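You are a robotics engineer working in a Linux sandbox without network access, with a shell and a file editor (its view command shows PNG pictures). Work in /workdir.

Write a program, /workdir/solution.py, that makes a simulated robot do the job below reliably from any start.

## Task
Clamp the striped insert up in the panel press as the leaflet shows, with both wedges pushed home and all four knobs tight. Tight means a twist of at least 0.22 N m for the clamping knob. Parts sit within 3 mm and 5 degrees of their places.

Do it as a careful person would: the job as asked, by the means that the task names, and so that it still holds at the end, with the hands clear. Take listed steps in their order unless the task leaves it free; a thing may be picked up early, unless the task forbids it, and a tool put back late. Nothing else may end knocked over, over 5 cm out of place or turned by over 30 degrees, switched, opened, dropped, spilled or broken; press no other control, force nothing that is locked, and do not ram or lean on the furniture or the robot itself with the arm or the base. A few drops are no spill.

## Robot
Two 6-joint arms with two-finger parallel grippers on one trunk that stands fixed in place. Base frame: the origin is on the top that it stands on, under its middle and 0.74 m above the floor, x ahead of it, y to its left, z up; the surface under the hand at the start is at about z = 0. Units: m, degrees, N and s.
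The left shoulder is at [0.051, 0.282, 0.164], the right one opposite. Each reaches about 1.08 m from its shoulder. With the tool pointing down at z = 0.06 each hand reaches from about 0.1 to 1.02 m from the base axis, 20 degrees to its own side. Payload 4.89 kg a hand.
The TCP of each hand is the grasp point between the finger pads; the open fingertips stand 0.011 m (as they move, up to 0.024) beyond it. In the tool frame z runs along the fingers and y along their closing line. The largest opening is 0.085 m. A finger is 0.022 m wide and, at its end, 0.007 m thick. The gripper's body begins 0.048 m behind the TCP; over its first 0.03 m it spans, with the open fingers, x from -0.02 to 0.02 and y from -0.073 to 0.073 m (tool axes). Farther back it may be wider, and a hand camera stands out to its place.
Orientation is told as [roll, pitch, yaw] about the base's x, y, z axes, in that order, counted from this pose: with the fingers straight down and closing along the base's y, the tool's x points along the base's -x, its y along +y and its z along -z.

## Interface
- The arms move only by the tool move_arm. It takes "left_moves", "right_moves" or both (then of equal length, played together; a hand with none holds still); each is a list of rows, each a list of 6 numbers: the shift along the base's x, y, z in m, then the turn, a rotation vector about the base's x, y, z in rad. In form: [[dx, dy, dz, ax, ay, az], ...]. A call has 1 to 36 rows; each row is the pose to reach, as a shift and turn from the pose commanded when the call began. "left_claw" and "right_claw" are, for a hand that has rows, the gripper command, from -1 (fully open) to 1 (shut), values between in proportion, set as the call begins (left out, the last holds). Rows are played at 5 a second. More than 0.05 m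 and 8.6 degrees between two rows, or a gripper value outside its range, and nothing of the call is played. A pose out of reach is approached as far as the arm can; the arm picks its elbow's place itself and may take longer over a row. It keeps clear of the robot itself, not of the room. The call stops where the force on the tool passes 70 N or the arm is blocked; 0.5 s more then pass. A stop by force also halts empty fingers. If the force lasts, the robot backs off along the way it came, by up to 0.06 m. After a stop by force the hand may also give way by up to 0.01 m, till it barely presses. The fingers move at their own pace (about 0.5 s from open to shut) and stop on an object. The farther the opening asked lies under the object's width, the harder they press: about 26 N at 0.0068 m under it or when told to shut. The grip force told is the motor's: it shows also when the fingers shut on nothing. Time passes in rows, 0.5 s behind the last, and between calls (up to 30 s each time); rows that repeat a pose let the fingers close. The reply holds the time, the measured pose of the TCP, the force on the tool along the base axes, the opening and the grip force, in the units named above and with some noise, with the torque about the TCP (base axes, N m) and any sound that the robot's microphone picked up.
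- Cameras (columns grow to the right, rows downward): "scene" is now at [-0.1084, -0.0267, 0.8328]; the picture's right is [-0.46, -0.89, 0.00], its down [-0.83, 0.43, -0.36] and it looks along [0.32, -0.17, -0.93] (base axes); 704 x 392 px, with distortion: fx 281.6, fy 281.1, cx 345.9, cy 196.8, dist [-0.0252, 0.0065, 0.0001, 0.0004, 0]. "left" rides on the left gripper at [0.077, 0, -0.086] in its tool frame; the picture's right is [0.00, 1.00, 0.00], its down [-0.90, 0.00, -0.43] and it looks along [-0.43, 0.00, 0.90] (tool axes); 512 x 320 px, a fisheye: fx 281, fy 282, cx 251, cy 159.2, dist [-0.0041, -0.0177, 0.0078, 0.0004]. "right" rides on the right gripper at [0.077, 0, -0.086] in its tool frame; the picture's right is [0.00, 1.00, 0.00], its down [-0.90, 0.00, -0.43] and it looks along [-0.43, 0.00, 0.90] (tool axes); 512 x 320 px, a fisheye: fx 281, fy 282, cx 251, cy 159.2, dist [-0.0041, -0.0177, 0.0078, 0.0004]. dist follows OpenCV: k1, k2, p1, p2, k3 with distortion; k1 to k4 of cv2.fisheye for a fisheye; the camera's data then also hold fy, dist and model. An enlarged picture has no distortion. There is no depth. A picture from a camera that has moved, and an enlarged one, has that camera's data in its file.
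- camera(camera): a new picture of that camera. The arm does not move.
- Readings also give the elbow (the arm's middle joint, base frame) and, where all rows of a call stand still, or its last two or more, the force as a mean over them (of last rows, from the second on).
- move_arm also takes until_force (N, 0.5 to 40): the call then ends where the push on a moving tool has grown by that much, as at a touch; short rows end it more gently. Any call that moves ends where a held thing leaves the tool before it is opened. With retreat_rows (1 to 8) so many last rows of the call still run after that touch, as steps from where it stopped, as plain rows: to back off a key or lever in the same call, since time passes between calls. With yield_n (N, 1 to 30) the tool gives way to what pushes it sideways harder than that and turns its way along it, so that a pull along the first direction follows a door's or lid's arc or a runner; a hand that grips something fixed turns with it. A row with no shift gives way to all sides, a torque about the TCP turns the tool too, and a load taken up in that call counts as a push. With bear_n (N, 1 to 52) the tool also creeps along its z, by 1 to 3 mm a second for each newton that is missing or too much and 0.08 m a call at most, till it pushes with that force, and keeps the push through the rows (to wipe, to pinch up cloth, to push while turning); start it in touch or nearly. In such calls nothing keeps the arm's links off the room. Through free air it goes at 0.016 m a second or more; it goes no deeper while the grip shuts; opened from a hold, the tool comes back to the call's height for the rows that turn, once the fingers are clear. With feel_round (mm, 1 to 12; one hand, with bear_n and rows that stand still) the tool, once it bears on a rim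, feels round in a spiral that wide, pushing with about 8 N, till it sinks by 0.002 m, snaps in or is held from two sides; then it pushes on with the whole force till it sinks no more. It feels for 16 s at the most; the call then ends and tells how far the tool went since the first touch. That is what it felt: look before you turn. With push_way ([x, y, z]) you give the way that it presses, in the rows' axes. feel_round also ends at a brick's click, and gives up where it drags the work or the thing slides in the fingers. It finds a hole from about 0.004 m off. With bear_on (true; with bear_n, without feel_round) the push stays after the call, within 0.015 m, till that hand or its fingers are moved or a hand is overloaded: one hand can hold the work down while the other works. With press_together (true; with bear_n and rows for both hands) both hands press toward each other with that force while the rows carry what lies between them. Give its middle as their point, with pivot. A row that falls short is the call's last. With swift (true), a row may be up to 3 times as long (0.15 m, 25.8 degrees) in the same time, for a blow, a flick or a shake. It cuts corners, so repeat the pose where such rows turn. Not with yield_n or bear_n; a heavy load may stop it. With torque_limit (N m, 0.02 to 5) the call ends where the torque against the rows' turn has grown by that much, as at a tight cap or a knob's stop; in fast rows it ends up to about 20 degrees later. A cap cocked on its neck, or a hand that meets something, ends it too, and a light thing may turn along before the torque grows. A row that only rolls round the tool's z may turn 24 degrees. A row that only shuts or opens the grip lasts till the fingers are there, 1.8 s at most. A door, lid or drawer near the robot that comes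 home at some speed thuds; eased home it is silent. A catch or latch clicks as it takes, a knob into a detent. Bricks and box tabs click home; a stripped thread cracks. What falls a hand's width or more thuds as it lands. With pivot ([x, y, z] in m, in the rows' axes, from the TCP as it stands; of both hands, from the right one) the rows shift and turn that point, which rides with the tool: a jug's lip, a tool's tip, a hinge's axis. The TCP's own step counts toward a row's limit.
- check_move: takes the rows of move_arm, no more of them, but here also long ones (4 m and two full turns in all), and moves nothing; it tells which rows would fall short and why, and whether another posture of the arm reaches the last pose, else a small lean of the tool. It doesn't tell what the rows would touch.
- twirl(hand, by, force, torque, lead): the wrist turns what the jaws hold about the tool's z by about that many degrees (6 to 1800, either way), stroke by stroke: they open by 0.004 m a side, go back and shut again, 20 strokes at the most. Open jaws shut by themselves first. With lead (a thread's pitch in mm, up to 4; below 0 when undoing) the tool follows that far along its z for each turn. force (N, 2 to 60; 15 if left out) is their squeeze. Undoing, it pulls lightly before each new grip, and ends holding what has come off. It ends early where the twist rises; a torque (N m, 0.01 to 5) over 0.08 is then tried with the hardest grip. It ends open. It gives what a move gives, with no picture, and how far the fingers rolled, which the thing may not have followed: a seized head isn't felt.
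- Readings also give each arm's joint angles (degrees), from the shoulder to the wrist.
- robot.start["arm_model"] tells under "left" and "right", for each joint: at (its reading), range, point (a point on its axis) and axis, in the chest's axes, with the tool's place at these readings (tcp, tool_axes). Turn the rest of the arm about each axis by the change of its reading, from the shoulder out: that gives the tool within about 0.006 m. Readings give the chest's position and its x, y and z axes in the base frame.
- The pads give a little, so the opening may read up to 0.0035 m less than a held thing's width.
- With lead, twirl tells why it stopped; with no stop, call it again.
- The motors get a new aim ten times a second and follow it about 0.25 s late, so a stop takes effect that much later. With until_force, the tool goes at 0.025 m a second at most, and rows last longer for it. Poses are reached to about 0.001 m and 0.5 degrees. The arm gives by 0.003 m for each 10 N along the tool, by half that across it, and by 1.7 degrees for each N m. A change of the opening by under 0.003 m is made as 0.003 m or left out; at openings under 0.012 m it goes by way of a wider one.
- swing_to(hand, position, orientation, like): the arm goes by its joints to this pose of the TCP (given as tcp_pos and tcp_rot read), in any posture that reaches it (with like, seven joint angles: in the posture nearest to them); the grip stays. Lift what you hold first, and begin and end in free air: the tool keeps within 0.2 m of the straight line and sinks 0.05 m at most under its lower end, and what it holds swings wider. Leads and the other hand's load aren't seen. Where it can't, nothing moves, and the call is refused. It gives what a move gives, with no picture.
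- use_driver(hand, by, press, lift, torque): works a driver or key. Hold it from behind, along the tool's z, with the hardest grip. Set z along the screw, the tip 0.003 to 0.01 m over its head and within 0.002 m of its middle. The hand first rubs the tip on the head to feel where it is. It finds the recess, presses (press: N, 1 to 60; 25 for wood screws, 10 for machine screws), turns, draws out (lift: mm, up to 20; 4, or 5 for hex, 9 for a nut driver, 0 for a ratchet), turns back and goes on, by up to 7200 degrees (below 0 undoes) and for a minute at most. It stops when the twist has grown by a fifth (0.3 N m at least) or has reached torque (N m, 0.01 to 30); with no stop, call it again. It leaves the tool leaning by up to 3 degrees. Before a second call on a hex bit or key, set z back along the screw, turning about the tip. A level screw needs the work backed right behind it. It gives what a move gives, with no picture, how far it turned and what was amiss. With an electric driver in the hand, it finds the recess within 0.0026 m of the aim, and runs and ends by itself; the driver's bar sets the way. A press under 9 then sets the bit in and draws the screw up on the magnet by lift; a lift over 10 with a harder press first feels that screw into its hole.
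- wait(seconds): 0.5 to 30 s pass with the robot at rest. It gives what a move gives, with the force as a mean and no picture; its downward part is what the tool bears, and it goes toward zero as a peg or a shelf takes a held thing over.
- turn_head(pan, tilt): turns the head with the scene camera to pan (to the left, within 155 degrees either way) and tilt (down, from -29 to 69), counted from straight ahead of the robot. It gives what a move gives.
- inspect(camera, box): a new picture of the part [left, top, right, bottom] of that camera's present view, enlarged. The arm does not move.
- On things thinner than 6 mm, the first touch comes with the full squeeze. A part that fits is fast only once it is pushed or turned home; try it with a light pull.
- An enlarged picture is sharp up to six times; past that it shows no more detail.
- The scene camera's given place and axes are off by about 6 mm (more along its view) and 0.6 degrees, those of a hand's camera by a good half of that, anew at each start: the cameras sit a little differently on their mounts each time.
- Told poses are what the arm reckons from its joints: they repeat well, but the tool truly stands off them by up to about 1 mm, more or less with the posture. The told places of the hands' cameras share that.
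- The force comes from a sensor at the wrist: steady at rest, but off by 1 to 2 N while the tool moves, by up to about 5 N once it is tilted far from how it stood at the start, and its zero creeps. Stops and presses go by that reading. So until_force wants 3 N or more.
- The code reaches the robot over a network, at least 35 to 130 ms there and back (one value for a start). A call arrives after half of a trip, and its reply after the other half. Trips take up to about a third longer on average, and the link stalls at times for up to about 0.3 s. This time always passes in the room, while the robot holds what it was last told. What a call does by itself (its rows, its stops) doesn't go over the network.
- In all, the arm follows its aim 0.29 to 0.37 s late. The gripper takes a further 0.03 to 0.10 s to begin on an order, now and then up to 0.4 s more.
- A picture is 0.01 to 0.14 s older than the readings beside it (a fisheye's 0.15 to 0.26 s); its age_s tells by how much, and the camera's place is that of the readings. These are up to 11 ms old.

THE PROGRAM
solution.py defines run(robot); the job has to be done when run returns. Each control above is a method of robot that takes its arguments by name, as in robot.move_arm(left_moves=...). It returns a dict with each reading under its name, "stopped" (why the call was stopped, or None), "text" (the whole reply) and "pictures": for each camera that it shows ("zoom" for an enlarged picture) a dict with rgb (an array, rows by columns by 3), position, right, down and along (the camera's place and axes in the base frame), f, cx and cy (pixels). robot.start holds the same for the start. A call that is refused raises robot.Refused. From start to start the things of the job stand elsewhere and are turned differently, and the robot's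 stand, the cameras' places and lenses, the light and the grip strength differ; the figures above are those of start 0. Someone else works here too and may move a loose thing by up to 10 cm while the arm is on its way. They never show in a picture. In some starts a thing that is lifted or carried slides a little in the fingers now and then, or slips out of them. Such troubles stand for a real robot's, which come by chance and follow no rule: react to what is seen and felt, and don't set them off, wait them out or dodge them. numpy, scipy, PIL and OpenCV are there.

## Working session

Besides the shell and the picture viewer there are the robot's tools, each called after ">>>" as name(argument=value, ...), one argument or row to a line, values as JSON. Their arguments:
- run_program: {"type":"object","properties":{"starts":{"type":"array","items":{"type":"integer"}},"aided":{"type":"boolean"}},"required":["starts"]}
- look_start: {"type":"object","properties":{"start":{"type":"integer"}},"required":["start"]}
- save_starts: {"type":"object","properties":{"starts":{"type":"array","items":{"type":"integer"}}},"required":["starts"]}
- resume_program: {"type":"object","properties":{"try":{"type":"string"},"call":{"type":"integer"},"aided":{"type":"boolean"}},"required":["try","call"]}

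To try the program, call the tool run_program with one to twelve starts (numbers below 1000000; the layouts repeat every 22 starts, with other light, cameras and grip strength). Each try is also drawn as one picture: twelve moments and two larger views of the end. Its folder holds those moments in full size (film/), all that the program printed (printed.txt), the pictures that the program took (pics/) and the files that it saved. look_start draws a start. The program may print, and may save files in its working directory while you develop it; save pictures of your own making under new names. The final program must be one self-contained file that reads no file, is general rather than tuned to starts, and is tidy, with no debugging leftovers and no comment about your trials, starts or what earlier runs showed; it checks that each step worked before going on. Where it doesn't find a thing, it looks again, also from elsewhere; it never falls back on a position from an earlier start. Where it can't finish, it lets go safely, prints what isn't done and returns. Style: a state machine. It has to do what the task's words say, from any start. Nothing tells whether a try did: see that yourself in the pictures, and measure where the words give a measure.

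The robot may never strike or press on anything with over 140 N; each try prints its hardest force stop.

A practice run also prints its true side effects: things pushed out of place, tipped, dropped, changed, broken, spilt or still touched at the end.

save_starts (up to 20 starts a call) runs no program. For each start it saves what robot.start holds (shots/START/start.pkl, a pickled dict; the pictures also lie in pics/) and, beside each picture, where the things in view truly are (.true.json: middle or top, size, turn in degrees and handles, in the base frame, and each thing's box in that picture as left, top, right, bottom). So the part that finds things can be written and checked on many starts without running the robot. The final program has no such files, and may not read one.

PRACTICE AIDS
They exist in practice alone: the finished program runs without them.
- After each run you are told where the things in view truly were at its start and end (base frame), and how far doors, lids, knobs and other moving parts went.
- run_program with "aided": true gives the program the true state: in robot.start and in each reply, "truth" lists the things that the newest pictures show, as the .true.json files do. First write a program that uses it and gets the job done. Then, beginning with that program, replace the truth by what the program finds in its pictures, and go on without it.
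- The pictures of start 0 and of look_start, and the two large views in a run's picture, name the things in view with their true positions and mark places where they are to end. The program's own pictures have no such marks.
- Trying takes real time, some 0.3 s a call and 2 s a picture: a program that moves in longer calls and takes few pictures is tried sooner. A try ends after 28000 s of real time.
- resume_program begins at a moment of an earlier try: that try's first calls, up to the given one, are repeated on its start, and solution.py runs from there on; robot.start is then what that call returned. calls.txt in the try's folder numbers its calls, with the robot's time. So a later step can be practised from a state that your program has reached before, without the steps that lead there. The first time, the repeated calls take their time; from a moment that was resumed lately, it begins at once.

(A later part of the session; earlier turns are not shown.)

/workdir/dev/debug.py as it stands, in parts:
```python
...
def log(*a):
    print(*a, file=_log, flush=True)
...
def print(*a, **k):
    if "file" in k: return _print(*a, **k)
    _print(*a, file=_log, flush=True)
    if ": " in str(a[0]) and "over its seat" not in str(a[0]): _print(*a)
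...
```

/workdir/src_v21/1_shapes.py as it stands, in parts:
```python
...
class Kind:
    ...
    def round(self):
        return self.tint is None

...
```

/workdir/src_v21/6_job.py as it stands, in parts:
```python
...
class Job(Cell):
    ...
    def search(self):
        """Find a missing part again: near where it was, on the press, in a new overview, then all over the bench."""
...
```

```bash
cd /workdir && cat src/6_job.py | sed -n 1,330p
```

```text
# ---------------------------------------------------------------- the job

WEDGE_HOME = 0.0665
LEAD = 0.00125
RUN_DOWN = 1500.0
TIGHT = 0.4
PATIENCE = 10


@dataclass(eq=False)
class Step:
    """A part's place in the press, and where it is set down before it is pushed there."""
    home: Part
    landing: np.ndarray


def leaflet_steps():
    steps, edge = [], FENCE_X
    for kind in (MAPLE, WALNUT, PADAUK, WALNUT, MAPLE, BAR):
        home = np.array([edge - kind.width / 2, 0.0, 90.0])
        steps.append(Step(Part(kind, home, PLATE_TOP), home - [0.0088 if kind is BAR else 0.018, 0, 0]))
        edge -= kind.width
    for side in (-1, 1):
        home = np.array([edge - 0.0076, side * WEDGE_HOME, side * 94.09])
        steps.append(Step(Part(WEDGE, home, PLATE_TOP), home + [-0.0022, side * 0.031, 0]))
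    caul_z = PLATE_TOP + MAPLE.height
    seats = [Part(CAUL, np.array([0.0, y, 0.0]), caul_z) for y in (-STUD_Y, STUD_Y)]
    for kind, z in ((WASHER, caul_z + CAUL.height), (KNOB, caul_z + CAUL.height + WASHER.height)):
        seats += [Part(kind, np.array([*stud, 0.0]), z) for stud in STUDS]
    return steps + [Step(seat, seat.frame) for seat in seats]


class Job(Cell):
    """The state machine. Each state is a method that returns the next one."""

    def __init__(self, robot):
        super().__init__(robot)
        self.steps = leaflet_steps()
        self.slack_knobs = [step.home for step in self.steps if step.home.kind is KNOB]
        self.slack_knobs.sort(key=lambda knob: (knob.frame[1], -knob.frame[0]))
        self.surveyed = False
        self.part = None
        self.way = None
        self.placed = None
        self.lost_at = None
        self.blocked = []
        self.cramped = None
        self.troubles = 0
        self.repeats = 0

    def run(self, state):
        while state is not None:
            try:
                state = state()
            except (Trouble, self.robot.Refused) as trouble:
                print(f"{state.__name__}: {trouble}")
                self.troubles += 1
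                state = self.recover if self.troubles < PATIENCE else self.give_up

    @property
    def step(self):
        return self.steps[0]

    @property
    def kind(self):
        return self.step.home.kind

    @property
    def due(self):
        """The steps that may come next: like parts in like places are taken in any order."""
        return list(itertools.takewhile(lambda step: step.home.kind is self.kind, self.steps))

    @property
    def wanted(self):
        return [step.home.kind for step in self.steps]

    @property
    def at_hand(self):
        """The loose parts of the kind that is due."""
        return [part for part in self.loose if part.kind is self.kind]

    @property
    def missing(self):
        """Whether a part of the kind that is due is unaccounted for."""
        return len(self.at_hand) < self.wanted.count(self.kind)

    @property
    def height_to_pass(self):
        """How far over its seat the present part clears what it has to go into."""
        top = STUD_TOP if self.kind in (CAUL, WASHER, KNOB) else PLATE_TOP + MAPLE.height
        return top - self.step.home.z

    def choose(self, step):
        self.steps.insert(0, self.steps.pop(self.steps.index(step)))

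    def landings(self, step, load, press):
        """The poses of the hand that bring this load to a step's landing."""
        period = 15.0 if load.kind.round else load.kind.period
        return [pose_at(compose(compose(press, step.landing + [0, 0, turn]), inverse(load.frame)), step.home.z - load.z)
                for turn in np.arange(0, 360, period)]

    # -- finding and taking a part

    def survey(self):
        """Find the press, calibrate the hands' cameras on it, and map the bench."""
        self.gaze = GAZES[self.troubles % len(GAZES)]
        views = self.overview()
        seen = find_press(views)
        if seen is None:
            raise Trouble("the press isn't in sight")
        self.press, self.scene_press = seen.frame, seen
        levelled = [view.within(np.zeros(3), seen.state[2]) for view in views]
        self.map_fixtures(levelled, seen.frame)
        for arm in self.arms:
            self.calibrate(arm)
        self.map_fixtures(levelled, seen.frame)
        self.map_parts(views, seen, KINDS, self.wanted)
        self.map_rail()
        self.map_behind_press(self.wanted)
        self.surveyed, self.troubles = True, 0
        return self.approach

    def ways_to_take(self, parts):
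        """Grips on these parts, and drags too where no grip is an easy one."""
        ways = [grip for part in parts for grip in grips_on(part, self.room(part))]
        if not ways or (min(way.cost for way in ways) > 2.5 and self.repeats < 2):
            ways += [drag for part in parts for drag in drags_for(part, self.room(part))]
        for way, pose in itertools.product(ways, self.blocked):
            way.cost += 3.0 * (np.linalg.norm(way.pose[:2] - pose[:2]) < 0.005 and abs(wrap(way.pose[3] - pose[3])) < 8)
        return ways

    def placing_effort(self, arm, way):
        if way.load is None or way.part.tumbled:
            return 1.5 + 10 * (way.part.tumbled and arm is self.cramped)
        return min(5.0, *(self.effort(arm, pose) for step in self.due
                          for pose in self.landings(step, way.load, self.press)))

    def approach(self):
        """Bring a hand over the easiest part of the kind that is due, and look at it. One that is astray goes first."""
        if not self.steps:
            return self.tighten
        if not self.at_hand:
            return self.search
        parts = [part for part in self.at_hand if part.astray] or self.at_hand
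        way = self.reach(self.ways_to_take(parts), 0.085, self.placing_effort)
        self.part = parts[0] if way is None else way.part
        self.lost_at = self.part.frame[:2]
        if way is None:
            self.vacant.append(self.part)
            raise Trouble(f"no hand can get at a {self.kind.name}")
        self.part = self.locate(self.part)
        if self.part is None:
            self.blocked.append(way.pose)
            raise Trouble(f"the {self.kind.name} isn't where it was seen")
        return self.close_in

    def close_in(self):
        """Set the hand just over the part; the hand that has seen it, if it can."""
        self.way = self.reach(self.ways_to_take([self.part]), 0.03,
                              lambda arm, way: self.placing_effort(arm, way) + 20 * (arm is not self.arm))
        if self.way is None:
            raise Trouble(f"there is no room to take the {self.kind.name}")
        return self.pick if self.way.shift is None else self.draw_clear

    def pick(self):
        """Take the part and lift it. One that lay aslant or tumbled is laid down level first.

        The fingers feel for what a flat washer lies on and shut only a little on it, or they would ride up over it.
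        """
        arm, part, grip = self.arm, self.part, self.way
        kind = part.kind
        short = self.lower(grip.pose[2])
        if short > max(0.0022, kind.height - kind.waist + grip_depth(part) - 0.005):
            self.blocked.append(grip.pose)
            raise Trouble(f"the fingers met something beside the {kind.name}")
        flat_washer = kind is WASHER and part.z != RAIL_TOP and not any(part.tilt)
        if flat_washer:
            self.lower(grip.pose[2] - 0.004, 4.0, 0.001)
            skimming = arm.position[2] + tip_length(kind.width) - tip_length(arm.width) + 0.0002
            arm.send([self.height(skimming if arm.reply["stopped"] else grip.pose[2])] * 2)
        self.grip(kind.width - 0.004 if flat_washer else 0.0)
        if not self.holding(part):
            raise Trouble(f"the fingers didn't shut on the {kind.name}")
        self.load = Part(kind, grip.load.frame, part.z - arm.position[2], tilt=part.tilt)
        self.loose.remove(part)
        self.shift(self.height(arm.aim[2] + 0.02), step=0.007, hold=1)
        self.repeats = 0
        if any(part.tilt):
            self.troubles += 1
            return self.put_aside
        self.measure_load(0.008)
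        return self.carry

    def draw_clear(self):
        """Draw a part that is hemmed in a little way along the bench, with fingertips on its top."""
        arm, part, drag = self.arm, self.part, self.way
        raised = part.body.top - part.z - part.kind.height
        over = arm.unwound(drag.pose + [0, 0, 0.008 + raised, 0])
        self.repeats += 1
        touches = (self.repeats <= 5
                   and arm.follow([over, over - drag.shift * drag.stoops], step=0.005, until_force=8.0)
                   and self.lower(drag.pose[2] - 0.002, step=0.003) < 0.0055 + raised)
        if touches:
            arm.line(arm.aim + drag.shift, step=0.002, bear_n=8.0)
            part.frame = part.frame + drag.shift[:3]
        if drag.stoops:
            arm.follow([self.height(max(over[2], arm.aim[2])), over], step=0.012)
        if not touches:
            self.blocked.append(drag.pose)
            raise Trouble(f"the {part.kind.name} can't be drawn clear")
        self.rise()
        return self.approach

    # -- putting it in its place

    def carry(self):
        """Take the load over its landing; a knob so that the wrist has its whole roll ahead."""
        arm, room, options = self.arm, self.room(), []
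        boxes = hand_boxes(arm.width + 0.006)
        for step in self.due:
            poses = self.landings(step, self.load, self.press)
            if self.kind is KNOB:
                poses = [np.array([*poses[0][:3], sweep(arm, poses[0], room)[0]])]
            options += [(self.effort(arm, pose) + abs(arm.unwound(pose)[3] - arm.aim[3]) / 200
                         + np.linalg.norm(pose[:2] - arm.aim[:2])
                         - 200 * room.clearance(pose + [0, 0, 0.012, 0], boxes), step, pose) for pose in poses]
        for _, step, pose in sorted(options, key=lambda option: option[0])[:10]:
            path = self.route(pose + [0, 0, self.height_to_pass + 0.012, 0], pose)
            if path:
                self.choose(step)
                self.travel(path)
                return self.seat
        raise Trouble(f"this hand can't take the {self.kind.name} to its place")

    def line_up(self, slack, above):
        """Look, and bring the load this far over its landing; the hand's pose at the landing."""
        arm = self.arm
        press = self.press_in(self.measure_load(slack))
        poses = self.landings(self.step, self.load, press)
        pose = arm.unwound(min(poses, key=lambda p: abs(wrap(p[3] - arm.aim[3]))))
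        if self.kind.round:
            over_stud = (*compose(press, self.step.landing)[:2], arm.aim[3])
            pose = pose_at(compose(over_stud, (*-self.load.frame[:2], 0)), pose[2])
        elif self.kind.length == BAR.length:
            pose = pose_at(compose(level(pose), (-0.0003, 0.0, 0.0)), pose[2])
        self.shift(pose + [0, 0, above, 0], hold=2)
        return pose

    def wiggle(self, pose, offsets):
        """Slide the load about on what it has met, bearing lightly, and go down again."""
        arm = self.arm
        z = arm.position[2] - 0.0015
        arm.follow([pose_at(compose(level(pose), (x, y, 0.0)), z) for x, y in offsets], step=0.001, until_force=20.0)
        arm.line(pose_at(level(pose), z))
        self.lower(pose[2], step=0.003)

    def seat(self):
        """Lower the load into its place.

        A washer is let go just over the caul, which a push there would tip, and the bar
        just over the plate, since only the very fingertip fits in between it and the staves.
        """
        arm, kind = self.arm, self.kind
        above = self.height_to_pass + 0.004
        self.line_up(0.006, above + 0.002)
        pose = self.line_up(0.0015, above)
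        pose[:2] += np.clip(arm.aim[:2] - arm.position[:2], -0.0006, 0.0006)
        highest = pose[2] + {BAR: 0.0065, CAUL: 0.005, WASHER: 0.007, KNOB: 0.0105}.get(kind, 0.0025)
        pose[2] += 0.004 if kind in (BAR, WASHER, KNOB) else -0.002
        arm.line(pose, step=0.003, until_force=6.0)
        for radius in (0.0015, 0.0025):
            if arm.position[2] > highest and self.holding(self.load):
                lengthwise = [(0, 0), (radius + 0.001, 0), (-radius - 0.001, 0)]
                self.wiggle(pose, lengthwise if kind.length == BAR.length else ring(radius, 8))
        if not self.holding(self.load):
            raise Trouble(f"the {kind.name} has left the fingers")
        if arm.position[2] > highest:
            raise Trouble(f"the {kind.name} doesn't go down")
        return self.start_thread if kind is KNOB else self.let_go

    def note_placed(self):
        self.placed = Part(self.kind, self.step.landing.copy(), self.step.home.z)
        self.seated.append(self.placed)
        self.load, self.repeats = None, 0

    def let_go(self):
        self.grip(self.arm.width + (0.004 if self.kind is BAR else 0.0055))
        self.note_placed()
        self.rise()
        if self.kind.length == BAR.length:
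            return self.push_up
        return self.drive_wedge if self.kind is WEDGE else self.check

    def set_fingers_down(self, x, y):
        """Set the shut fingers just over the plate at this spot of the press; their pose in its frame."""
        poses = [np.array([x, y, PLATE_TOP + 0.0035 + tip_length(0.0), yaw]) for yaw in (90.0, -90.0)]
        room, boxes = self.room().between(TALL), hand_boxes(0.0)
        grips = [Grip(pose, 0.0, -200 * room.clearance(pose, boxes)) for pose in map(self.on_press, poses)]
        grip = self.reach(grips, 0.02)
        if grip is None:
            raise Trouble(f"no hand can get behind the {self.kind.name}")
        pose = poses[grip is grips[1]]
        self.arm.line(self.on_press(pose), step=0.004, until_force=6.0)
        if self.arm.position[2] > pose[2] + 0.002:
            raise Trouble(f"the fingers met something behind the {self.kind.name}")
        return pose

    def push_up(self):
        """Push the stave or bar against what is there before it."""
        part, home = self.placed, self.step.home
        pose = self.set_fingers_down(part.frame[0] - part.kind.width / 2 - 0.018, 0.0)
        pose[0] = home.frame[0] - part.kind.width / 2 - 0.0125
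        self.arm.line(self.on_press(pose + [0.003, 0, 0, 0]), step=0.003, until_force=15.0)
        part.frame = home.frame.copy()
        self.shift(self.on_press(pose - [0.005, 0, 0, 0]))
        self.rise()
        return self.check

    def drive_wedge(self):
        """Push the wedge along the bar to its place: by its thick end, or back by its thin one."""
        wedge, home = self.placed, self.step.home
        out = math.copysign(1.0, wedge.frame[1] - home.frame[1])
        reach = out * (WEDGE.length / 2 + 0.011)
        lane = -0.082 if out * home.frame[1] > 0 else -0.088
        pose = self.set_fingers_down(lane, wedge.frame[1] + reach + out * 0.006)
        arm, pose[1] = self.arm, home.frame[1] + reach
        if arm.line(self.on_press(pose + [0, out * 0.002, 0, 0]), step=0.002, until_force=10.0):
            lag = np.clip(to_local(self.press, arm.position[:2])[1] - pose[1] - out * 0.002, -0.001, 0.001)
            arm.line(self.on_press(pose - [0, lag, 0, 0]), step=0.001, until_force=10.0)
        wedge.frame = np.array([home.frame[0], to_local(self.press, arm.position[:2])[1] - reach, home.frame[2]])
```

```bash
cd /workdir && cat src/6_job.py | sed -n 330,600p
```

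```text
        wedge.frame = np.array([home.frame[0], to_local(self.press, arm.position[:2])[1] - reach, home.frame[2]])
        self.shift(self.on_press(pose + [0, wedge.frame[1] - home.frame[1] + out * 0.005, 0, 0]))
        self.rise()
        return self.check

    def check(self):
        """Look whether the part sits in its place, and push it again if it doesn't."""
        part, home = self.placed, self.step.home
        spot = part.placed(self.press).frame
        seen = self.inspect_seat(part)
        if seen is None and self.hover(spot, 0.16):
            seen = self.inspect_seat(part, 0.006)
        if seen is not None:
            part.frame = seen.frame
            off = seen.frame - home.frame
            self.repeats += 1
            if part.kind is WEDGE and not -0.0012 < off[1] * np.sign(home.frame[1]) < 0.0015 and self.repeats < 4:
                return self.drive_wedge
            if part.kind.length == BAR.length and off[0] < -0.0018 and self.repeats < 3:
                return self.push_up
        elif part.kind is not KNOB:
            self.seated.remove(part)
            self.placed, self.lost_at = None, spot[:2]
            raise Trouble(f"the {part.kind.name} doesn't show in its place")
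        return self.tick_off

    def tick_off(self):
        self.steps.pop(0)
        self.placed, self.lost_at, self.blocked, self.troubles, self.repeats = None, None, [], 0, 0
        return self.approach

    # -- the knobs

    def start_thread(self):
        """Turn the knob a little on its stud; a light pull tells whether it has caught the thread."""
        arm = self.arm
        lowest = sweep(arm, arm.aim, self.room())[1]
        arm.send([self.height(arm.position[2] - 0.001)] * 2)
        arm.screw(np.clip(arm.aim[3] - lowest, 5.0, 60.0), 8.0, LEAD, torque_limit=0.2)
        pose = self.height(arm.position[2])
        arm.send([pose + [0, 0, 0.002, 0]] * 3)
        if arm.position[2] - pose[2] < 0.001:
            arm.send([pose])
            self.note_placed()
            return self.run_down
        self.repeats += 1
        if self.repeats % 3 == 0:
            raise Trouble("the knob doesn't catch the thread")
        self.rise(0.012, 0.0)
        return self.carry

    def wind(self, most, rate, torque):
        """Screw the knob in the fingers down in strokes, to this torque; how far it turned."""
        arm, turned = self.arm, 0.0
        highest, lowest = sweep(arm, arm.aim, self.room())
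        while turned < most - 1:
            if arm.aim[3] - lowest < 5:
                self.grip(KNOB_OPENING)
                if not arm.screw(arm.aim[3] - highest, 23.0):
                    raise Trouble(f"the hand was stopped: {arm.reply['stopped']}")
                self.grip(0.0)
            if not self.holding(self.slack_knobs[0]):
                raise Trouble("the fingers didn't shut on the knob")
            before = arm.aim[3]
            went_on = arm.screw(min(before - lowest, most - turned, 36 * rate), rate, LEAD, torque_limit=torque)
            turned += before - arm.aim[3]
            if not went_on:
                if "torque" not in (arm.reply["stopped"] or ""):
                    raise Trouble(f"the hand was stopped: {arm.reply['stopped']}")
                break
        self.grip(KNOB_OPENING)
        self.rise(0.0, 0.125)
        return turned

    def run_down(self):
        """Run the knob down to just over its washer: tightened alone, it would tip the caul."""
        self.wind(RUN_DOWN - 60, 23.0, 0.2)
        return self.check

    def tighten(self):
        """Tighten the knobs in turn. One is done when, at a later visit, it hardly gives any more."""
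        if not self.slack_knobs:
            return self.finish
        knob, room = self.slack_knobs[0], self.room()
        for arm in sorted(self.arms, key=lambda arm: arm is not self.arm):
            pose = pose_at(compose(arm.press, knob.frame), knob.body.top - 0.011 + tip_length(KNOB.width))
            pose[3] = sweep(arm, pose, room)[0]
            if self.reach([Grip(pose, KNOB_OPENING)], 0.03, lambda other, _: 0.0 if other is arm else np.inf):
                break
        else:
            raise Trouble("no hand can get at a knob")
        if self.lower(pose[2]) > 0.003:
            raise Trouble("the fingers met something beside the knob")
        self.grip(0.0)
        turned = self.wind(2400.0, 9.0, TIGHT)
        if turned > 2390:
            raise Trouble("a knob turns without getting tight")
        self.slack_knobs.pop(0)
        self.repeats += 1
        if turned > 30 and self.repeats < 20:
            self.slack_knobs.append(knob)
        return self.tighten

    def finish(self):
        for arm in self.arms:
            self.park(arm)
        return self.report

    def report(self):
        missing = [f"{self.wanted.count(kind)} x {kind.name}" for kind in KINDS if kind in self.wanted]
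        undone = [f"not in place: {', '.join(missing)}"] if missing else []
        undone += [f"knobs not tight: {len(self.slack_knobs)}"] if self.slack_knobs else []
        print("Not done: " + "; ".join(undone) if undone else "Done: the insert is clamped up in the press.")
        return None

    # -- when something goes wrong

    def recover(self):
        """Get the hand up and find out what it holds."""
        arm = self.arm
        arm.wait()
        arm.resync()
        if self.load is not None and self.holding(self.load):
            if not self.load.tumbled:
                self.load.tilt = (20.0, 0.0)
            self.rise(0.02, 0.0 if not arm.lean.any() else CRUISE)
            return self.put_aside
        if self.load is not None:
            self.load, self.lost_at = None, arm.aim[:2].copy()
        if self.part in self.loose:
            self.loose.remove(self.part)
        if arm.read("grasp_force") > 5 and arm.width > 0.002:
            self.grip(min(arm.width + 0.007, FULL_OPENING))
        self.rise(0.0)
        if not self.surveyed:
            return self.survey
        if not self.steps:
            return self.tighten
        return self.search if self.placed is None else self.check

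    def set_down(self):
        """Lower the load till it rests on something, let go of it and draw the fingers back."""
        arm, load = self.arm, self.load
        self.lower(0.015, step=0.003)
        self.grip(arm.width + 0.012)
        self.load, self.lost_at = None, arm.position[:2] + 0.02 * arm.axes[:2, 2]
        if not load.tumbled and not arm.lean.any():
            self.loose.append(Part(load.kind, compose(level(arm.pose), load.frame), 0.0, 1.0))
        self.shift(arm.aim - [*(0.035 * arm.axes[:, 2]), 0.0], step=0.006)
        self.rise()

    def free_spots(self, sides):
        """Poses on the bench with room for the load and for a lean to one of these sides, each with its side."""
        arm, room, spots = self.arm, self.room(), []
        boxes = np.vstack([hand_boxes(arm.width + 0.014), part_box(self.load)])
        for spot in itertools.product(np.arange(-0.26, 0.25, 0.03), np.arange(-0.39, 0.4, 0.03)):
            point = to_world(self.press, spot)
            near = room.near(point, 0.4 if sides else 0.25)
            for turn, side in itertools.product(range(0, 360, 30 if sides else 90), sides or (None,)):
                pose = np.array([*point, tip_length(arm.width) + 0.002, arm.aim[3] + turn])
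                cost = (self.effort(arm, pose) + min(3.0, max(self.effort(other, pose) for other in self.arms))
                        + 2 * np.linalg.norm(point - arm.aim[:2]) + abs(wrap(turn)) / 200)
                space = 0.03 * (cost < np.inf and abs(point[1]) < 0.46 and max(point[0], arm.side * point[1]) > 0.12)
                if sides and space:
                    space = 1.5 * space_to_lean(arm, level(pose) + [0, 0, side], near) * (abs(arm.roll(pose)) < 130)
                if space > 0.006 and near.clearance(pose, boxes) > 0.006:
                    spots.append((cost - 150 * near.clearance(pose, boxes, space), pose, side))
        return [spot[1:] for spot in sorted(spots, key=lambda spot: spot[0])]

    def put_aside(self):
        """Set the load down on a free spot of the bench, to take it anew; a tumbled one with the hand leaning."""
        tried = list(self.blocked)
        choices = dict.fromkeys((righting(self.load, self.arm.width), ()))
        for pose, side in itertools.chain.from_iterable(map(self.free_spots, choices)):
            if len(tried) > 30 or any(np.linalg.norm(pose[:2] - other[:2]) < 0.05 for other in tried):
                continue
            tried.append(pose)
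            path = self.route(pose + [0, 0, 0.045 if side is None else 0.06, 0], pose)
            if path:
                self.travel(path)
                if side is not None:
                    self.blocked.append(pose)
                    self.lean_over(turn_z(pose[3] + side)[:, 1])
                    self.blocked.pop()
                elif len(choices) > 1:
                    self.cramped = self.arm
                self.set_down()
                if self.troubles >= PATIENCE:
                    return self.finish
                return self.search if self.missing else self.approach
        raise Trouble(f"there is no room to set the {self.load.kind.name} down")

    def lean_over(self, axis):
        """Turn the load about this axis. A knob that has far to go is first taken anew with the hand leaning back."""
        arm, above = self.arm, self.arm.aim
        if self.load.kind is KNOB and self.load.up[2] < 0.34:
            self.lower(0.015, step=0.003)
            self.grip(KNOB_OPENING)
            head = self.load.placed(level(arm.pose), arm.position[2]).middle.clip([-1.0, -1.0, 0.012])
            pose = np.r_[head + Rotation.from_rotvec(LEAN_BACK * axis).apply([0.0, 0.0, 0.017]), above[3]]
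            self.shift(pose + [0, 0, 0.01, 0])
            arm.lean_to(LEAN_BACK * axis)
            self.lower(pose[2], step=0.003)
            self.grip(0.0)
            self.shift(above)
        arm.lean_to(LEAN * axis)

    def lies_ready(self, step, part):
        """Whether a loose part lies in this step's place, or needs no more than the usual push to get there."""
        home = step.home
        x, y, yaw = relative(self.press, part.frame) - home.frame
        if part.kind is WEDGE:
            near = abs(x) < 0.006 and -0.008 < y * np.sign(home.frame[1]) < 0.05
        elif part.kind.length == BAR.length:
            near = -0.04 < x < 0.002 and abs(y) < 0.002
        else:
            near = math.hypot(x, y) < 0.002
        return near and abs(wrap(yaw, part.kind.period)) < 8 and abs(part.z - home.z) < 0.003 and part.up[2] > 0.995

    def search(self):
        """Find a missing part again: near where it was, on the press, in a new overview, then all over the bench."""
        kind = self.kind
        if self.lost_at is not None:
            self.scan(kind, self.lost_at, self.wanted)
            for spot in (self.lost_at, self.press[:2]):
                if self.missing:
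                    self.scan(kind, spot, self.wanted)
        for step, part in itertools.product(self.due, self.at_hand):
            if kind is not KNOB and self.lies_ready(step, part):
                self.choose(step)
                self.loose.remove(part)
                self.note_placed()
                self.placed.frame = relative(self.press, part.frame)
                return self.check
        if not self.at_hand:
            views = self.overview()
            seen = fit_edges(views, PRESS_EDGES, self.scene_press.state, [0.001, 0.001, 0.001, 0.2, 0, 0],
                             self.bodies()[len(PRESS_BODY):])
            self.map_parts(views, seen, [kind], self.wanted)
        for spot in itertools.product((0.0, -0.22, 0.22), (0.0, -0.2, 0.2, -0.4, 0.4)):
            if not self.at_hand:
                self.scan(kind, to_world(self.press, spot), self.wanted)
        if not self.at_hand:
            self.troubles += 3
            self.vacant = []
            raise Trouble(f"no {kind.name} is in sight")
        return self.approach

    def give_up(self):
        """Put down what is held and clear the hands, as far as that can be done."""
        excess = self.troubles - PATIENCE
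        if excess > 4:
            return self.report
        self.arm.wait()
        if self.load is None or not self.holding(self.load):
            self.load = None
            self.grip(min(self.arm.width + 0.007, FULL_OPENING))
        elif excess < 2:
            return self.put_aside
        else:
            self.set_down()
        return self.finish


def run(robot):
    job = Job(robot)
    job.run(job.survey)
```

```bash
cd /workdir; cp -r src src_v22; grep -n "== tighten" -A14 runs/031_start22/log.txt | grep -E "torque|tighten" | cut -c1-260 | tail -24; tail -20 runs/031_start22/printed.txt | cut -c1-600
```

```text
999:== tighten  call 577 t 1118 cpu 59
1004-   # 583 r 36 [   0.4086   -0.1293    0.0961 -137.3507]  {'torque_limit': 0.4} err [0.5 0.  0.1] [0.2, 0.1] F [ 0.  -0.4  0.1] w 0.036 g 40.1 T 0.04 
1008-   # 587 r 36 [   0.4086   -0.1293    0.0949 -137.3507]  {'torque_limit': 0.4} err [ 0.1 -0.5  0.5] [-0.1, 0.1] F [ 0.  -0.3  0. ] w 0.0348 g 38.4 T -0.37 stopped in row 24 (right hand): the torque grew by the amount asked; the commanded pose is now the m
1012:== tighten  call 589 t 1154 cpu 59
1017-   # 595 r 36 [   0.2006   -0.1296    0.0961 -120.3639]  {'torque_limit': 0.4} err [-0.2 -0.2  0.1] [0.0, 0.1] F [-1.6  2.2  0.7] w 0.0352 g 39.8 T 0.23 
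1021-   # 599 r 36 [   0.2006   -0.1296    0.0949 -120.3639]  {'torque_limit': 0.4} err [-0.4 -0.   0.5] [0.3, 0.0] F [-1.4 -0.2  2.5] w 0.036 g 39.6 T -0.36 stopped in row 7 (right hand): the torque grew by the amount asked; the commanded pose is now the meas
1025:== tighten  call 601 t 1192 cpu 59
1029-   # 606 r 36 [   0.4084   -0.0093    0.0961 -124.7163]  {'torque_limit': 0.4} err [0.4 0.2 0.1] [0.2, 0.0] F [0.3 0.8 0.1] w 0.0352 g 39.5 T 0.03 
1033-   # 610 r 36 [   0.4084   -0.0093    0.0949 -124.7163]  {'torque_limit': 0.4} err [-0.3 -0.4  0.4] [0.1, 0.2] F [-1.3 -1.8  1.8] w 0.036 g 39.7 T -0.43 stopped in row 24 (right hand): the torque grew by the amount asked; the commanded pose is now the mea
1037:== tighten  call 612 t 1225 cpu 59
1042-   # 618 r 36 [   0.2004   -0.0096    0.0961 -106.8719]  {'torque_limit': 0.4} err [-0.2  0.4 -0.3] [-0.1, -0.1] F [ 0.5  0.9 -0.1] w 0.0352 g 39.4 T 0.2 
1046-   # 622 r 36 [   0.2004   -0.0096    0.0949 -106.8719]  {'torque_limit': 0.4} err [-0.   0.1  0.6] [0.3, -0.1] F [-2.5 -3.5  5.2] w 0.0356 g 39.9 T -0.38 stopped in row 8 (right hand): the torque grew by the amount asked; the commanded pose is now the me
1050:== tighten  call 624 t 1263 cpu 60
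1054-   # 629 r 36 [   0.4086   -0.1293    0.0961 -137.3507]  {'torque_limit': 0.4} err [ 0.7 -0.4  1. ] [0.1, 0.0] F [0.2 0.8 0.7] w 0.0356 g 39.8 T -0.58 stopped in row 2 (right hand): the torque grew by the amount asked; the commanded pose is now the measur
1058:== tighten  call 631 t 1277 cpu 60
1062-   # 636 r 36 [   0.2006   -0.1296    0.0961 -120.3639]  {'torque_limit': 0.4} err [-0.3  0.2  1. ] [0.3, 0.0] F [0.8 3.7 0.9] w 0.036 g 40.0 T -0.36 stopped in row 3 (right hand): the torque grew by the amount asked; the commanded pose is now the measure
1066:== tighten  call 638 t 1291 cpu 60
1070-   # 643 r 36 [   0.4084   -0.0093    0.0961 -124.7163]  {'torque_limit': 0.4} err [ 0.4 -0.3  1.1] [0.1, -0.1] F [0.8 1.7 0.4] w 0.0356 g 39.5 T -1.0 stopped in row 2 (right hand): the torque grew by the amount asked; the commanded pose is now the measur
1074:== tighten  call 645 t 1304 cpu 60
1078-   # 650 r 36 [   0.2004   -0.0096    0.0961 -106.8719]  {'torque_limit': 0.4} err [-0.5 -0.1  0.6] [0.2, -0.1] F [ 0.5  2.9 -0.2] w 0.0356 g 40.1 T -0.4 stopped in row 2 (right hand): the torque grew by the amount asked; the commanded pose is now the mea
1082:== tighten  call 652 t 1318 cpu 60
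Done: the insert is clamped up in the press.
```

```bash
cd /workdir && cat src/2_arm.py
```

```text
# ---------------------------------------------------------------- the arms

TOOL_DOWN = np.diag([-1.0, 1.0, -1.0])
FULL_OPENING = 0.085
ROLL_LIMIT = 168.0
WRIST_OFFSET = 0.134
LEAN_RATE = math.radians(4.0)


def tip_length(opening):
    """How far the fingertips stand beyond the TCP at this opening."""
    return math.sqrt(0.0575 ** 2 - (opening / 2 - 0.0057) ** 2) - 0.033


def hand_boxes(opening):
    """The hand in its level frame as boxes: x from, x to, |y| from, |y| to, underside over the TCP."""
    half, tip = opening / 2, -tip_length(opening)
    return np.array([(-0.011, 0.011, half, half + 0.007, tip),
                     (-0.011, 0.011, half, half + 0.013, tip + 0.007),
                     (-0.0195, 0.0195, half, half + 0.019, tip + 0.030),
                     (-0.0195, 0.0195, half, half + 0.032, tip + 0.040),
                     (-0.020, 0.020, 0.0, 0.060 + 0.3 * half, 0.048),
                     (-0.103, 0.056, 0.0, 0.020, 0.066),
                     (-0.041, 0.041, 0.0, 0.043, 0.078)])


class Arm:
    """One arm. A pose is (x, y, z, yaw); the fingers point straight down but for the lean, a rotation vector."""
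    lean = np.zeros(3)

    def __init__(self, robot, hand):
        self.robot, self.hand = robot, hand
        self.side = 1.0 if hand == "left" else -1.0
        start = robot.start
        self.base = (np.array(start["chest position"])
                     + np.array(start["arm_model"][hand]["point"][0]))[:2]
        self.reply = start
        self.parked = False
        self.resync()
        self.lens = picture = start["pictures"][hand]
        self.eye = (picture["position"] - self.position) @ self.axes
        self.eye_axes = np.array([picture[name] for name in ("right", "down", "along")]) @ self.axes
        self.mount = np.zeros(6)
        self.press = None

    def read(self, name):
        return self.reply[f"{self.hand}_{name}"]

    @property
    def position(self):
        return np.array(self.read("tcp_pos"), float)

    @property
    def axes(self):
        return Rotation.from_euler("xyz", self.read("tcp_rot"), degrees=True).as_matrix() @ TOOL_DOWN

    @property
    def tilt(self):
        """The lean as it is measured."""
        x, y, z = -self.axes[:, 2]
        return np.array([-y, x, 0.0]) * math.atan2(math.hypot(x, y), z) / max(math.hypot(x, y), 1e-9)

    @property
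    def pose(self):
        upright = Rotation.from_rotvec(-self.tilt).as_matrix() @ self.axes @ TOOL_DOWN
        return self.unwound([*self.position, math.degrees(math.atan2(upright[1, 0], upright[0, 0]))])

    @property
    def width(self):
        return self.read("width")

    @property
    def force(self):
        return np.array(self.read("wrist_force"), float)

    def resync(self):
        """Take the measured pose for the commanded one."""
        self.aim, self.aim_tilt = self.pose, self.tilt

    def settle(self):
        """In free air: make up for what the commanded pose has strayed from the measured one."""
        if np.linalg.norm(self.position - self.aim[:3]) > 0.001 or np.linalg.norm(self.tilt - self.lean) > 0.009:
            self.resync()

    def heading(self, point):
        """The way the arm faces, and how far it stretches, with the TCP over this point."""
        dx, dy = point[0] - self.base[0], point[1] - self.base[1]
        reach = math.sqrt(max(dx * dx + dy * dy - WRIST_OFFSET ** 2, 1e-6))
        angle = math.degrees(math.atan2(dy, dx) + self.side * math.atan2(WRIST_OFFSET, reach))
        return wrap(angle), reach

    def ceiling(self, point):
        """How high the TCP can rise over this point."""
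        return math.sqrt(max(0.8 ** 2 - (self.heading(point)[1] - 0.1) ** 2, 0.0)) - 0.078

    def point_at(self, heading, reach):
        return to_world((*self.base, heading), [reach, -self.side * WRIST_OFFSET])

    def unwound(self, pose):
        """The same pose with the yaw that the wrist can come to without passing its stop."""
        heading = self.heading(pose)[0]
        return np.array([pose[0], pose[1], pose[2], heading + wrap(pose[3] - heading)])

    def roll(self, pose):
        return wrap(pose[3] - self.heading(pose)[0])

    def clear_of_itself(self, pose, boxes):
        """Whether these boxes of the hand and its load stay ahead of the arm's own shoulder."""
        corners = np.array([(x, sign * row[3]) for row in boxes for x in row[:2] for sign in (1, -1)])
        heading, reach = self.heading(pose)
        return reach + to_world((0, 0, pose[3] - heading), corners)[:, 0].min() > 0.07

    def arc(self, start, end, count=24):
        """Poses from start to end that go round the arm's own base."""
        a, b = (np.array([*self.heading(p), p[2], self.roll(p)]) for p in (start, end))
        path = []
        for share in np.arange(1, count + 1) / count:
            heading, reach, z, roll = a + share * (b - a)
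            path.append(np.array([*self.point_at(heading, reach), z, heading + roll]))
        return path

    def tilt_in(self, row):
        """The tilt that is asked in this row of a call, on the way to the lean."""
        change = self.lean - self.aim_tilt
        return self.aim_tilt + change * min(1.0, row * LEAN_RATE / max(np.linalg.norm(change), 1e-9))

    def rows(self, path):
        rows = []
        for row, pose in enumerate(path, 1):
            turn = np.array([0.0, 0.0, math.radians(pose[3] - self.aim[3])])
            if abs(turn[2]) < 3.0:
                lean, roll, upright = Rotation.from_rotvec([self.tilt_in(row), turn, -self.aim_tilt])
                turn = (lean * roll * upright).as_rotvec()
            rows.append([float(v) for v in (*(np.asarray(pose[:3]) - self.aim[:3]), *turn)])
        return rows

    def spaced(self, path, step):
        """The path in even rows. step limits a row's length: one for all, or one for each leg."""
        path = np.array([self.aim, *path], float)
        moves = abs(np.diff(path, axis=0))
        length = np.linalg.norm(moves[:, :3], axis=1) + 0.0015 * moves[:, 3]
        along = np.r_[0.0, np.cumsum(np.maximum(length / step, moves[:, 3] / 7.5) + 1e-9)]
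        marks = np.linspace(0, along[-1], max(1, math.ceil(along[-1] - 1e-6)) + 1)[1:]
        return list(np.column_stack([np.interp(marks, along, column) for column in path.T]))

    def shortfall(self, path):
        """Why the arm could not follow this path, or None."""
        path = [*path[:-2][::max(1, math.ceil(len(path) / 30))], *path[-2:]]
        reply = self.robot.check_move(**{f"{self.hand}_moves": self.rows(path)})
        return reply.get(f"{self.hand} hand would fall short")

    def send(self, path, opening=None, **options):
        """One call of move_arm. True if it ran to its end."""
        if opening is not None:
            options[f"{self.hand}_claw"] = float(np.clip(1 - 2 * opening / FULL_OPENING, -1, 1))
        self.reply = self.robot.move_arm(**{f"{self.hand}_moves": self.rows(path)}, **options)
        self.aim, self.aim_tilt = np.array(path[-1], float), self.tilt_in(len(path))
        done = not self.reply["stopped"] and np.linalg.norm(self.position - self.aim[:3]) < 0.012
        if not done or "bear_n" in options:
            self.resync()
        return done

    def follow(self, path, step=0.045, hold=0, **options):
        path = self.spaced(path, step)
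        path += [path[-1]] * hold
        while path:
            count = 1
            while count < min(36, len(path)) and abs(path[count][3] - self.aim[3]) < 165:
                count += 1
            if not self.send(path[:count], **options):
                return False
            path = path[count:]
        return True

    def line(self, pose, **options):
        return self.follow([self.unwound(pose)], **options)

    def lean_to(self, lean):
        """Lean the hand about its TCP."""
        self.lean = lean
        path = [self.aim] * (2 + math.ceil(np.linalg.norm(lean - self.aim_tilt) / LEAN_RATE))
        if not self.send(path) or np.linalg.norm(self.tilt - lean) > 0.05:
            self.lean = self.tilt
            raise Trouble("the hand can't lean as it should")

    def screw(self, angle, rate, lead=0.0, **options):
        """Roll clockwise by this angle, rate degrees a row, sinking by the lead for each turn."""
        count = math.ceil(abs(angle) / rate)
        change = np.array([0.0, 0.0, -lead / 360, -1.0]) * angle / count
        return self.send([self.aim + change * (row + 1) for row in range(count)], **options)

    def wait(self, seconds=0.5):
        self.reply = self.robot.wait(seconds=seconds)

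    def raised(self, heading, reach):
        """A pose high over everything; the heading is counted outward."""
        return np.array([*self.point_at(self.side * heading, reach), 0.38, self.side * heading])

    def look(self, points):
        """An enlarged picture from the hand's camera that takes in these points."""
        local = ((points - self.position) @ self.axes - self.eye) @ self.eye_axes.T
        off = np.hypot(local[:, 0], local[:, 1]) + 1e-9
        pixels = self.lens["f"] * local[:, :2] * (np.arctan2(off, local[:, 2]) / off)[:, None]
        pixels += self.lens["cx"], self.lens["cy"]
        size = np.array(self.lens["rgb"].shape[1::-1])
        low, high = np.clip(pixels.min(0), 0, size - 80), np.clip(pixels.max(0), 0, size)
        corners = [int(v) for v in (*low, *np.maximum(high, low + 80))]
        picture = self.robot.inspect(camera=self.hand, box=corners)["pictures"]["zoom"]
        fingers = [Prism(flip(box(*row[:4])), row[4], 0.078).placed(level(self.pose), self.position[2])
                   for row in hand_boxes(self.width)[:5] for flip in (np.array, mirrored)]
        axes = np.array([picture[name] for name in ("right", "down", "along")])
        eye = self.position + self.eye @ self.eye_axes.T @ axes
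        return View({**picture, "position": eye}, self.mount, fingers)
```

```bash
cd /workdir && cat > dev/torques.py <<'EOF'
import re,glob,sys
for d in sorted(glob.glob('/workdir/runs/'+sys.argv[1])):
    K={}
    for l in open(d+'/log.txt'):
        m=re.search(r"\[\s*([-\d.]+)\s+([-\d.]+)\s+([-\d.]+)\s+[-\d.]+\s*\]\s+\{'torque_limit': 0.4\}.* T ([-\d.]+) stopped",l)
        if m: K.setdefault((round(float(m[1]),2),round(float(m[2]),2)),[]).append(-float(m[4]))
    print(d[-11:],' | '.join(' '.join(f'{t:.2f}' for t in v) for v in K.values()))
EOF
python3 dev/torques.py '031_*'
```

```text
031_start22 0.37 0.58 | 0.36 0.36 | 0.43 1.00 | 0.38 0.40
031_start23 0.36 0.48 | 0.45 0.41 | 0.31 0.37 | 0.34 0.37
031_start24 0.31 0.64 | 0.38 0.34 | 0.38 1.08 | 0.44 0.47
031_start25 0.30 0.57 | 0.19 0.37 | 0.36 0.75 | 0.40 0.47
031_start26 
031_start27 0.25 0.41 | 0.46 0.34 0.58 | 0.28 0.42 | 0.34 0.55 0.53
031_start28 0.31 0.39 | 0.33 0.38 | 0.32 0.32 | 0.36 0.34
031_start29 0.31 0.39 | 0.37 0.36 | 0.36 0.35 | 0.32 0.26
031_start30 0.37 0.69 | 0.38 0.49 | 0.38 0.87 | 0.44 0.58
031_start31 0.33 0.52 | 0.56 0.15 | 0.32 0.46 | 0.49 0.55
031_start32 0.37 0.43 | 0.35 0.40 | 0.34 0.39 | 0.42 0.42
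031_start35 0.39 0.31 | 0.37 0.34 | 0.32 0.74 | 0.32 0.36
```

```bash
cd /workdir && grep -n "== tighten" -A14 runs/031_start31/log.txt | grep -E "torque_limit" | cut -c1-175 | sed 's/  */ /g'; echo; grep -n "== tighten" -A14 runs/031_start29/log.txt | grep -E "torque_limit" | cut -c1-175 | sed 's/  */ /g'; grep -n "" runs/031_start31/log.txt | sed -n '/== tighten/,$p' | sed -n 60,85p | cut -c1-200 | sed 's/  */ /g'
```

```text
1078- # 633 r 36 [ 0.409 -0.1792 0.0961 -143.8087] {'torque_limit': 0.4} err [-0.7 -0.4 0.3] [0.9, -0.3] F [ 0.3 0.8 -0.9] w 0.036 g 39.4 T 0.01 
1082- # 637 r 36 [ 0.409 -0.1792 0.0949 -143.8087] {'torque_limit': 0.4} err [-0.4 -1.2 0.4] [0.2, -0.4] F [-0.6 0.2 -1. ] w 0.0347 g 38.2 T -0.33 stopped in row 
1091- # 645 r 36 [ 0.2003 -0.1801 0.0961 -129.1384] {'torque_limit': 0.4} err [-0. 0.4 -0.2] [-0.1, 0.2] F [ 1.7 -2.2 1. ] w 0.0356 g 39.6 T -0.05 
1095- # 649 r 36 [ 0.2003 -0.1801 0.0949 -129.1384] {'torque_limit': 0.4} err [-0.1 0.4 0.5] [0.1, 0.1] F [ 3. 2.6 -1.2] w 0.0347 g 39.4 T -0.56 stopped in row 1
1103- # 656 r 36 [ 0.4083 -0.0601 0.0961 -129.5739] {'torque_limit': 0.4} err [-0.2 0.1 0.1] [0.0, -0.1] F [0.6 0.7 0.3] w 0.036 g 39.0 T 0.03 
1107- # 660 r 36 [ 0.4083 -0.0601 0.0949 -129.5739] {'torque_limit': 0.4} err [-0.2 0.1 0.4] [0.1, 0.2] F [-0.2 0.5 0. ] w 0.0353 g 39.3 T -0.32 stopped in row 2
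1116- # 668 r 36 [ 0.2003 -0.0601 0.0961 -111.5962] {'torque_limit': 0.4} err [-0.2 0.3 0.1] [0.0, 0.1] F [ 2.3 1.5 -1. ] w 0.0353 g 39.6 T 0.12 
1120- # 672 r 36 [ 0.2003 -0.0601 0.0949 -111.5962] {'torque_limit': 0.4} err [-0. 0.3 0.3] [0.1, 0.0] F [ 0.2 0.7 -0.5] w 0.0356 g 39.3 T -0.49 stopped in row 1
1128- # 679 r 36 [ 0.4083 -0.1801 0.0961 -143.9013] {'torque_limit': 0.4} err [ 0.3 -0. 1. ] [-0.1, 0.2] F [ 1.2 0.6 -0.5] w 0.0353 g 39.5 T -0.52 stopped in row 
1136- # 686 r 36 [ 0.2003 -0.1801 0.0961 -129.1384] {'torque_limit': 0.4} err [-0.1 0.2 1.3] [0.0, 0.0] F [ 0.9 3.3 -0.2] w 0.0353 g 39.8 T -0.15 stopped in row 2
1144- # 693 r 36 [ 0.4083 -0.0601 0.0961 -129.5739] {'torque_limit': 0.4} err [0.2 0.1 1. ] [0.0, -0.1] F [ 0.6 0.6 -0.6] w 0.0353 g 39.8 T -0.46 stopped in row 2 (
1152- # 700 r 36 [ 0.2003 -0.0601 0.0961 -111.5962] {'torque_limit': 0.4} err [0.1 0.2 1.4] [0.2, 0.1] F [ 1.4 2.5 -0.6] w 0.0347 g 39.4 T -0.55 stopped in row 3 (r

1009- # 596 l 36 [ 0.4082 -0.1802 0.0961 -208.7373] {'torque_limit': 0.4} err [ 0.2 -0.3 0.6] [0.0, 0.2] F [ 0. -0.8 -1.1] w 0.036 g 20.6 T 0.0 
1013- # 600 l 36 [ 0.4082 -0.1802 0.0949 -208.7373] {'torque_limit': 0.4} err [0.1 0.2 0.8] [-0.4, 0.2] F [-0.8 -0.1 -0.7] w 0.0348 g 21.0 T -0.31 stopped in row 24 
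1022- # 608 l 36 [ 0.2002 -0.18 0.0961 -224.2771] {'torque_limit': 0.4} err [-0.5 0.1 0.3] [-0.1, -0.1] F [-0.6 -1.7 -1.2] w 0.036 g 20.5 T 0.13 
1026- # 612 l 36 [ 0.2002 -0.18 0.0949 -224.2771] {'torque_limit': 0.4} err [0.2 0.1 1.1] [0.0, 0.1] F [ 1.2 0.4 -0.7] w 0.0348 g 20.5 T -0.37 stopped in row 7 (l
1034- # 619 l 36 [ 0.4083 -0.0602 0.0961 -200.9785] {'torque_limit': 0.4} err [ 0.1 0. -0.1] [0.1, 0.2] F [ 0.3 -0.5 -1.3] w 0.036 g 21.1 T 0.01 
1038- # 623 l 36 [ 0.4083 -0.0602 0.0949 -200.9785] {'torque_limit': 0.4} err [-0.2 0.4 0.4] [0.1, -0.1] F [ 0.6 -0.5 -1.3] w 0.0348 g 20.9 T -0.36 stopped in row 
1047- # 631 l 36 [ 0.2003 -0.06 0.0961 -218.1474] {'torque_limit': 0.4} err [ 0. -0.6 -0.2] [-0.1, -0.1] F [ 0.9 -1.5 -1.4] w 0.036 g 20.5 T 0.11 
1051- # 635 l 36 [ 0.2003 -0.06 0.0949 -218.1474] {'torque_limit': 0.4} err [ 0. -0.4 0.5] [0.0, -0.3] F [ 2.6 -2.2 -1.6] w 0.0348 g 20.9 T -0.32 stopped in row 
1059- # 642 l 36 [ 0.4082 -0.1802 0.0961 -208.7373] {'torque_limit': 0.4} err [-0.1 0. 1.2] [0.2, -0.1] F [ 0.2 -0.2 -1. ] w 0.0356 g 20.8 T -0.39 stopped in row 
1067- # 649 l 36 [ 0.2002 -0.18 0.0961 -224.2771] {'torque_limit': 0.4} err [-0.2 -0.2 1.3] [0.2, 0.2] F [ 0.8 -0.7 -1.1] w 0.0356 g 21.1 T -0.36 stopped in row 4
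1075- # 656 l 36 [ 0.4083 -0.0602 0.0961 -200.9785] {'torque_limit': 0.4} err [ 0. -0.2 1. ] [0.1, 0.0] F [ 0.5 -0.5 -0.7] w 0.0356 g 20.1 T -0.35 stopped in row 2
1083- # 663 l 36 [ 0.2003 -0.06 0.0961 -218.1474] {'torque_limit': 0.4} err [-0.3 0.1 0.9] [0.0, 0.2] F [ 1.3 -0.9 -1. ] w 0.0352 g 21.0 T -0.26 stopped in row 4
1132:== tighten call 681 t 1263 cpu 75
1133: # 683 r 18 [ 0.2003 -0.1801 0.1272 190.8616] 0.043 err [-0.3 -0. -0.1] [-0.2, 0.1] F [ 1. 0.1 -0.8] w 0.0436 g 0.0 
1134: # 684 r 8 [ 0.2003 -0.1801 0.0972 190.8616] {'until_force': 6.0} err [0.1 0.1 0.1] [-0.2, 0.1] F [0.1 0. 0. ] w 0.0436 g 0.1 
1135: # 685 r 1 [ 0.2003 -0.1801 0.0972 190.8616] 0.0 err [-0. 0.1 0.2] [-0.2, 0.1] F [-0.5 -1.3 1.3] w 0.0356 g 39.5 
1136: # 686 r 36 [ 0.2003 -0.1801 0.0961 -129.1384] {'torque_limit': 0.4} err [-0.1 0.2 1.3] [0.0, 0.0] F [ 0.9 3.3 -0.2] w 0.0353 g 39.8 T -0.15 stopped in row 2 (right hand): the torque
1137: # 687 r 1 [ 0.2002 -0.1799 0.0974 189.8 ] 0.043 err [ 0.1 0. -0.1] [0.0, 0.0] F [ 0.5 -0.2 -0.1] w 0.0436 g 0.1 
1138: # 688 r 4 [ 0.2002 -0.1799 0.125 189.8 ] err [-0.5 -0.3 0. ] [0.0, 0.0] F [ 0.5 0.3 -0.8] w 0.0436 g 0.1 
1139: wound 1
1140:== tighten call 688 t 1275 cpu 75
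1141: # 690 r 19 [ 0.4083 -0.0601 0.1272 190.4261] 0.043 err [0.3 0.1 0.2] [0.1, -0.2] F [ 0.2 0. -0.5] w 0.0436 g 0.0 
1142: # 691 r 8 [ 0.4083 -0.0601 0.0972 190.4261] {'until_force': 6.0} err [ 0.1 0.2 -0.3] [0.1, -0.2] F [ 0.6 0.3 -0.2] w 0.0436 g 0.2 
1143: # 692 r 1 [ 0.4083 -0.0601 0.0972 190.4261] 0.0 err [ 0.2 0.2 -0.1] [0.2, -0.1] F [-0.5 -2. 1.1] w 0.0353 g 39.6 
1144: # 693 r 36 [ 0.4083 -0.0601 0.0961 -129.5739] {'torque_limit': 0.4} err [0.2 0.1 1. ] [0.0, -0.1] F [ 0.6 0.6 -0.6] w 0.0353 g 39.8 T -0.46 stopped in row 2 (right hand): the torque g
1145: # 694 r 1 [ 0.4085 -0.06 0.0971 190.1 ] 0.043 err [-0.1 0. 0. ] [0.0, -0.1] F [ 0.7 0.6 -0.8] w 0.0436 g 0.0 
1146: # 695 r 4 [ 0.4085 -0.06 0.125 190.1 ] err [-0.3 -0.1 -0.1] [0.0, -0.1] F [ 0.7 -0.2 -1. ] w 0.0436 g 0.0 
1147: wound 0
1148:== tighten call 695 t 1286 cpu 75
1149: # 697 r 19 [ 0.2003 -0.0601 0.1272 208.4038] 0.043 err [-0.2 0.1 0.4] [0.1, 0.2] F [ 0.7 0.6 -0.6] w 0.0436 g 0.0 
1150: # 698 r 8 [ 0.2003 -0.0601 0.0972 208.4038] {'until_force': 6.0} err [0.1 0.3 0.2] [0.1, 0.1] F [ 0.6 -0.2 0. ] w 0.0436 g 0.2 
1151: # 699 r 1 [ 0.2003 -0.0601 0.0972 208.4038] 0.0 err [0.1 0.2 0.3] [0.1, 0.1] F [ 0.7 2.1 -0.4] w 0.0347 g 39.6 
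1152: # 700 r 36 [ 0.2003 -0.0601 0.0961 -111.5962] {'torque_limit': 0.4} err [0.1 0.2 1.4] [0.2, 0.1] F [ 1.4 2.5 -0.6] w 0.0347 g 39.4 T -0.55 stopped in row 3 (right hand): the torque gr
1153: # 701 r 1 [ 0.2004 -0.0599 0.0975 203.9998] 0.043 err [ 0. 0. -0.1] [0.2, 0.1] F [ 0.7 0. -1.2] w 0.0436 g 0.1 
1154: # 702 r 4 [ 0.2004 -0.0599 0.125 203.9998] err [-0.2 -0.1 -0.3] [0.2, 0.1] F [ 0.4 0.6 -1.4] w 0.0436 g 0.1 
1155: wound 4
1156:== tighten call 702 t 1299 cpu 75
1157:== finish call 702 t 1299 cpu 75
```

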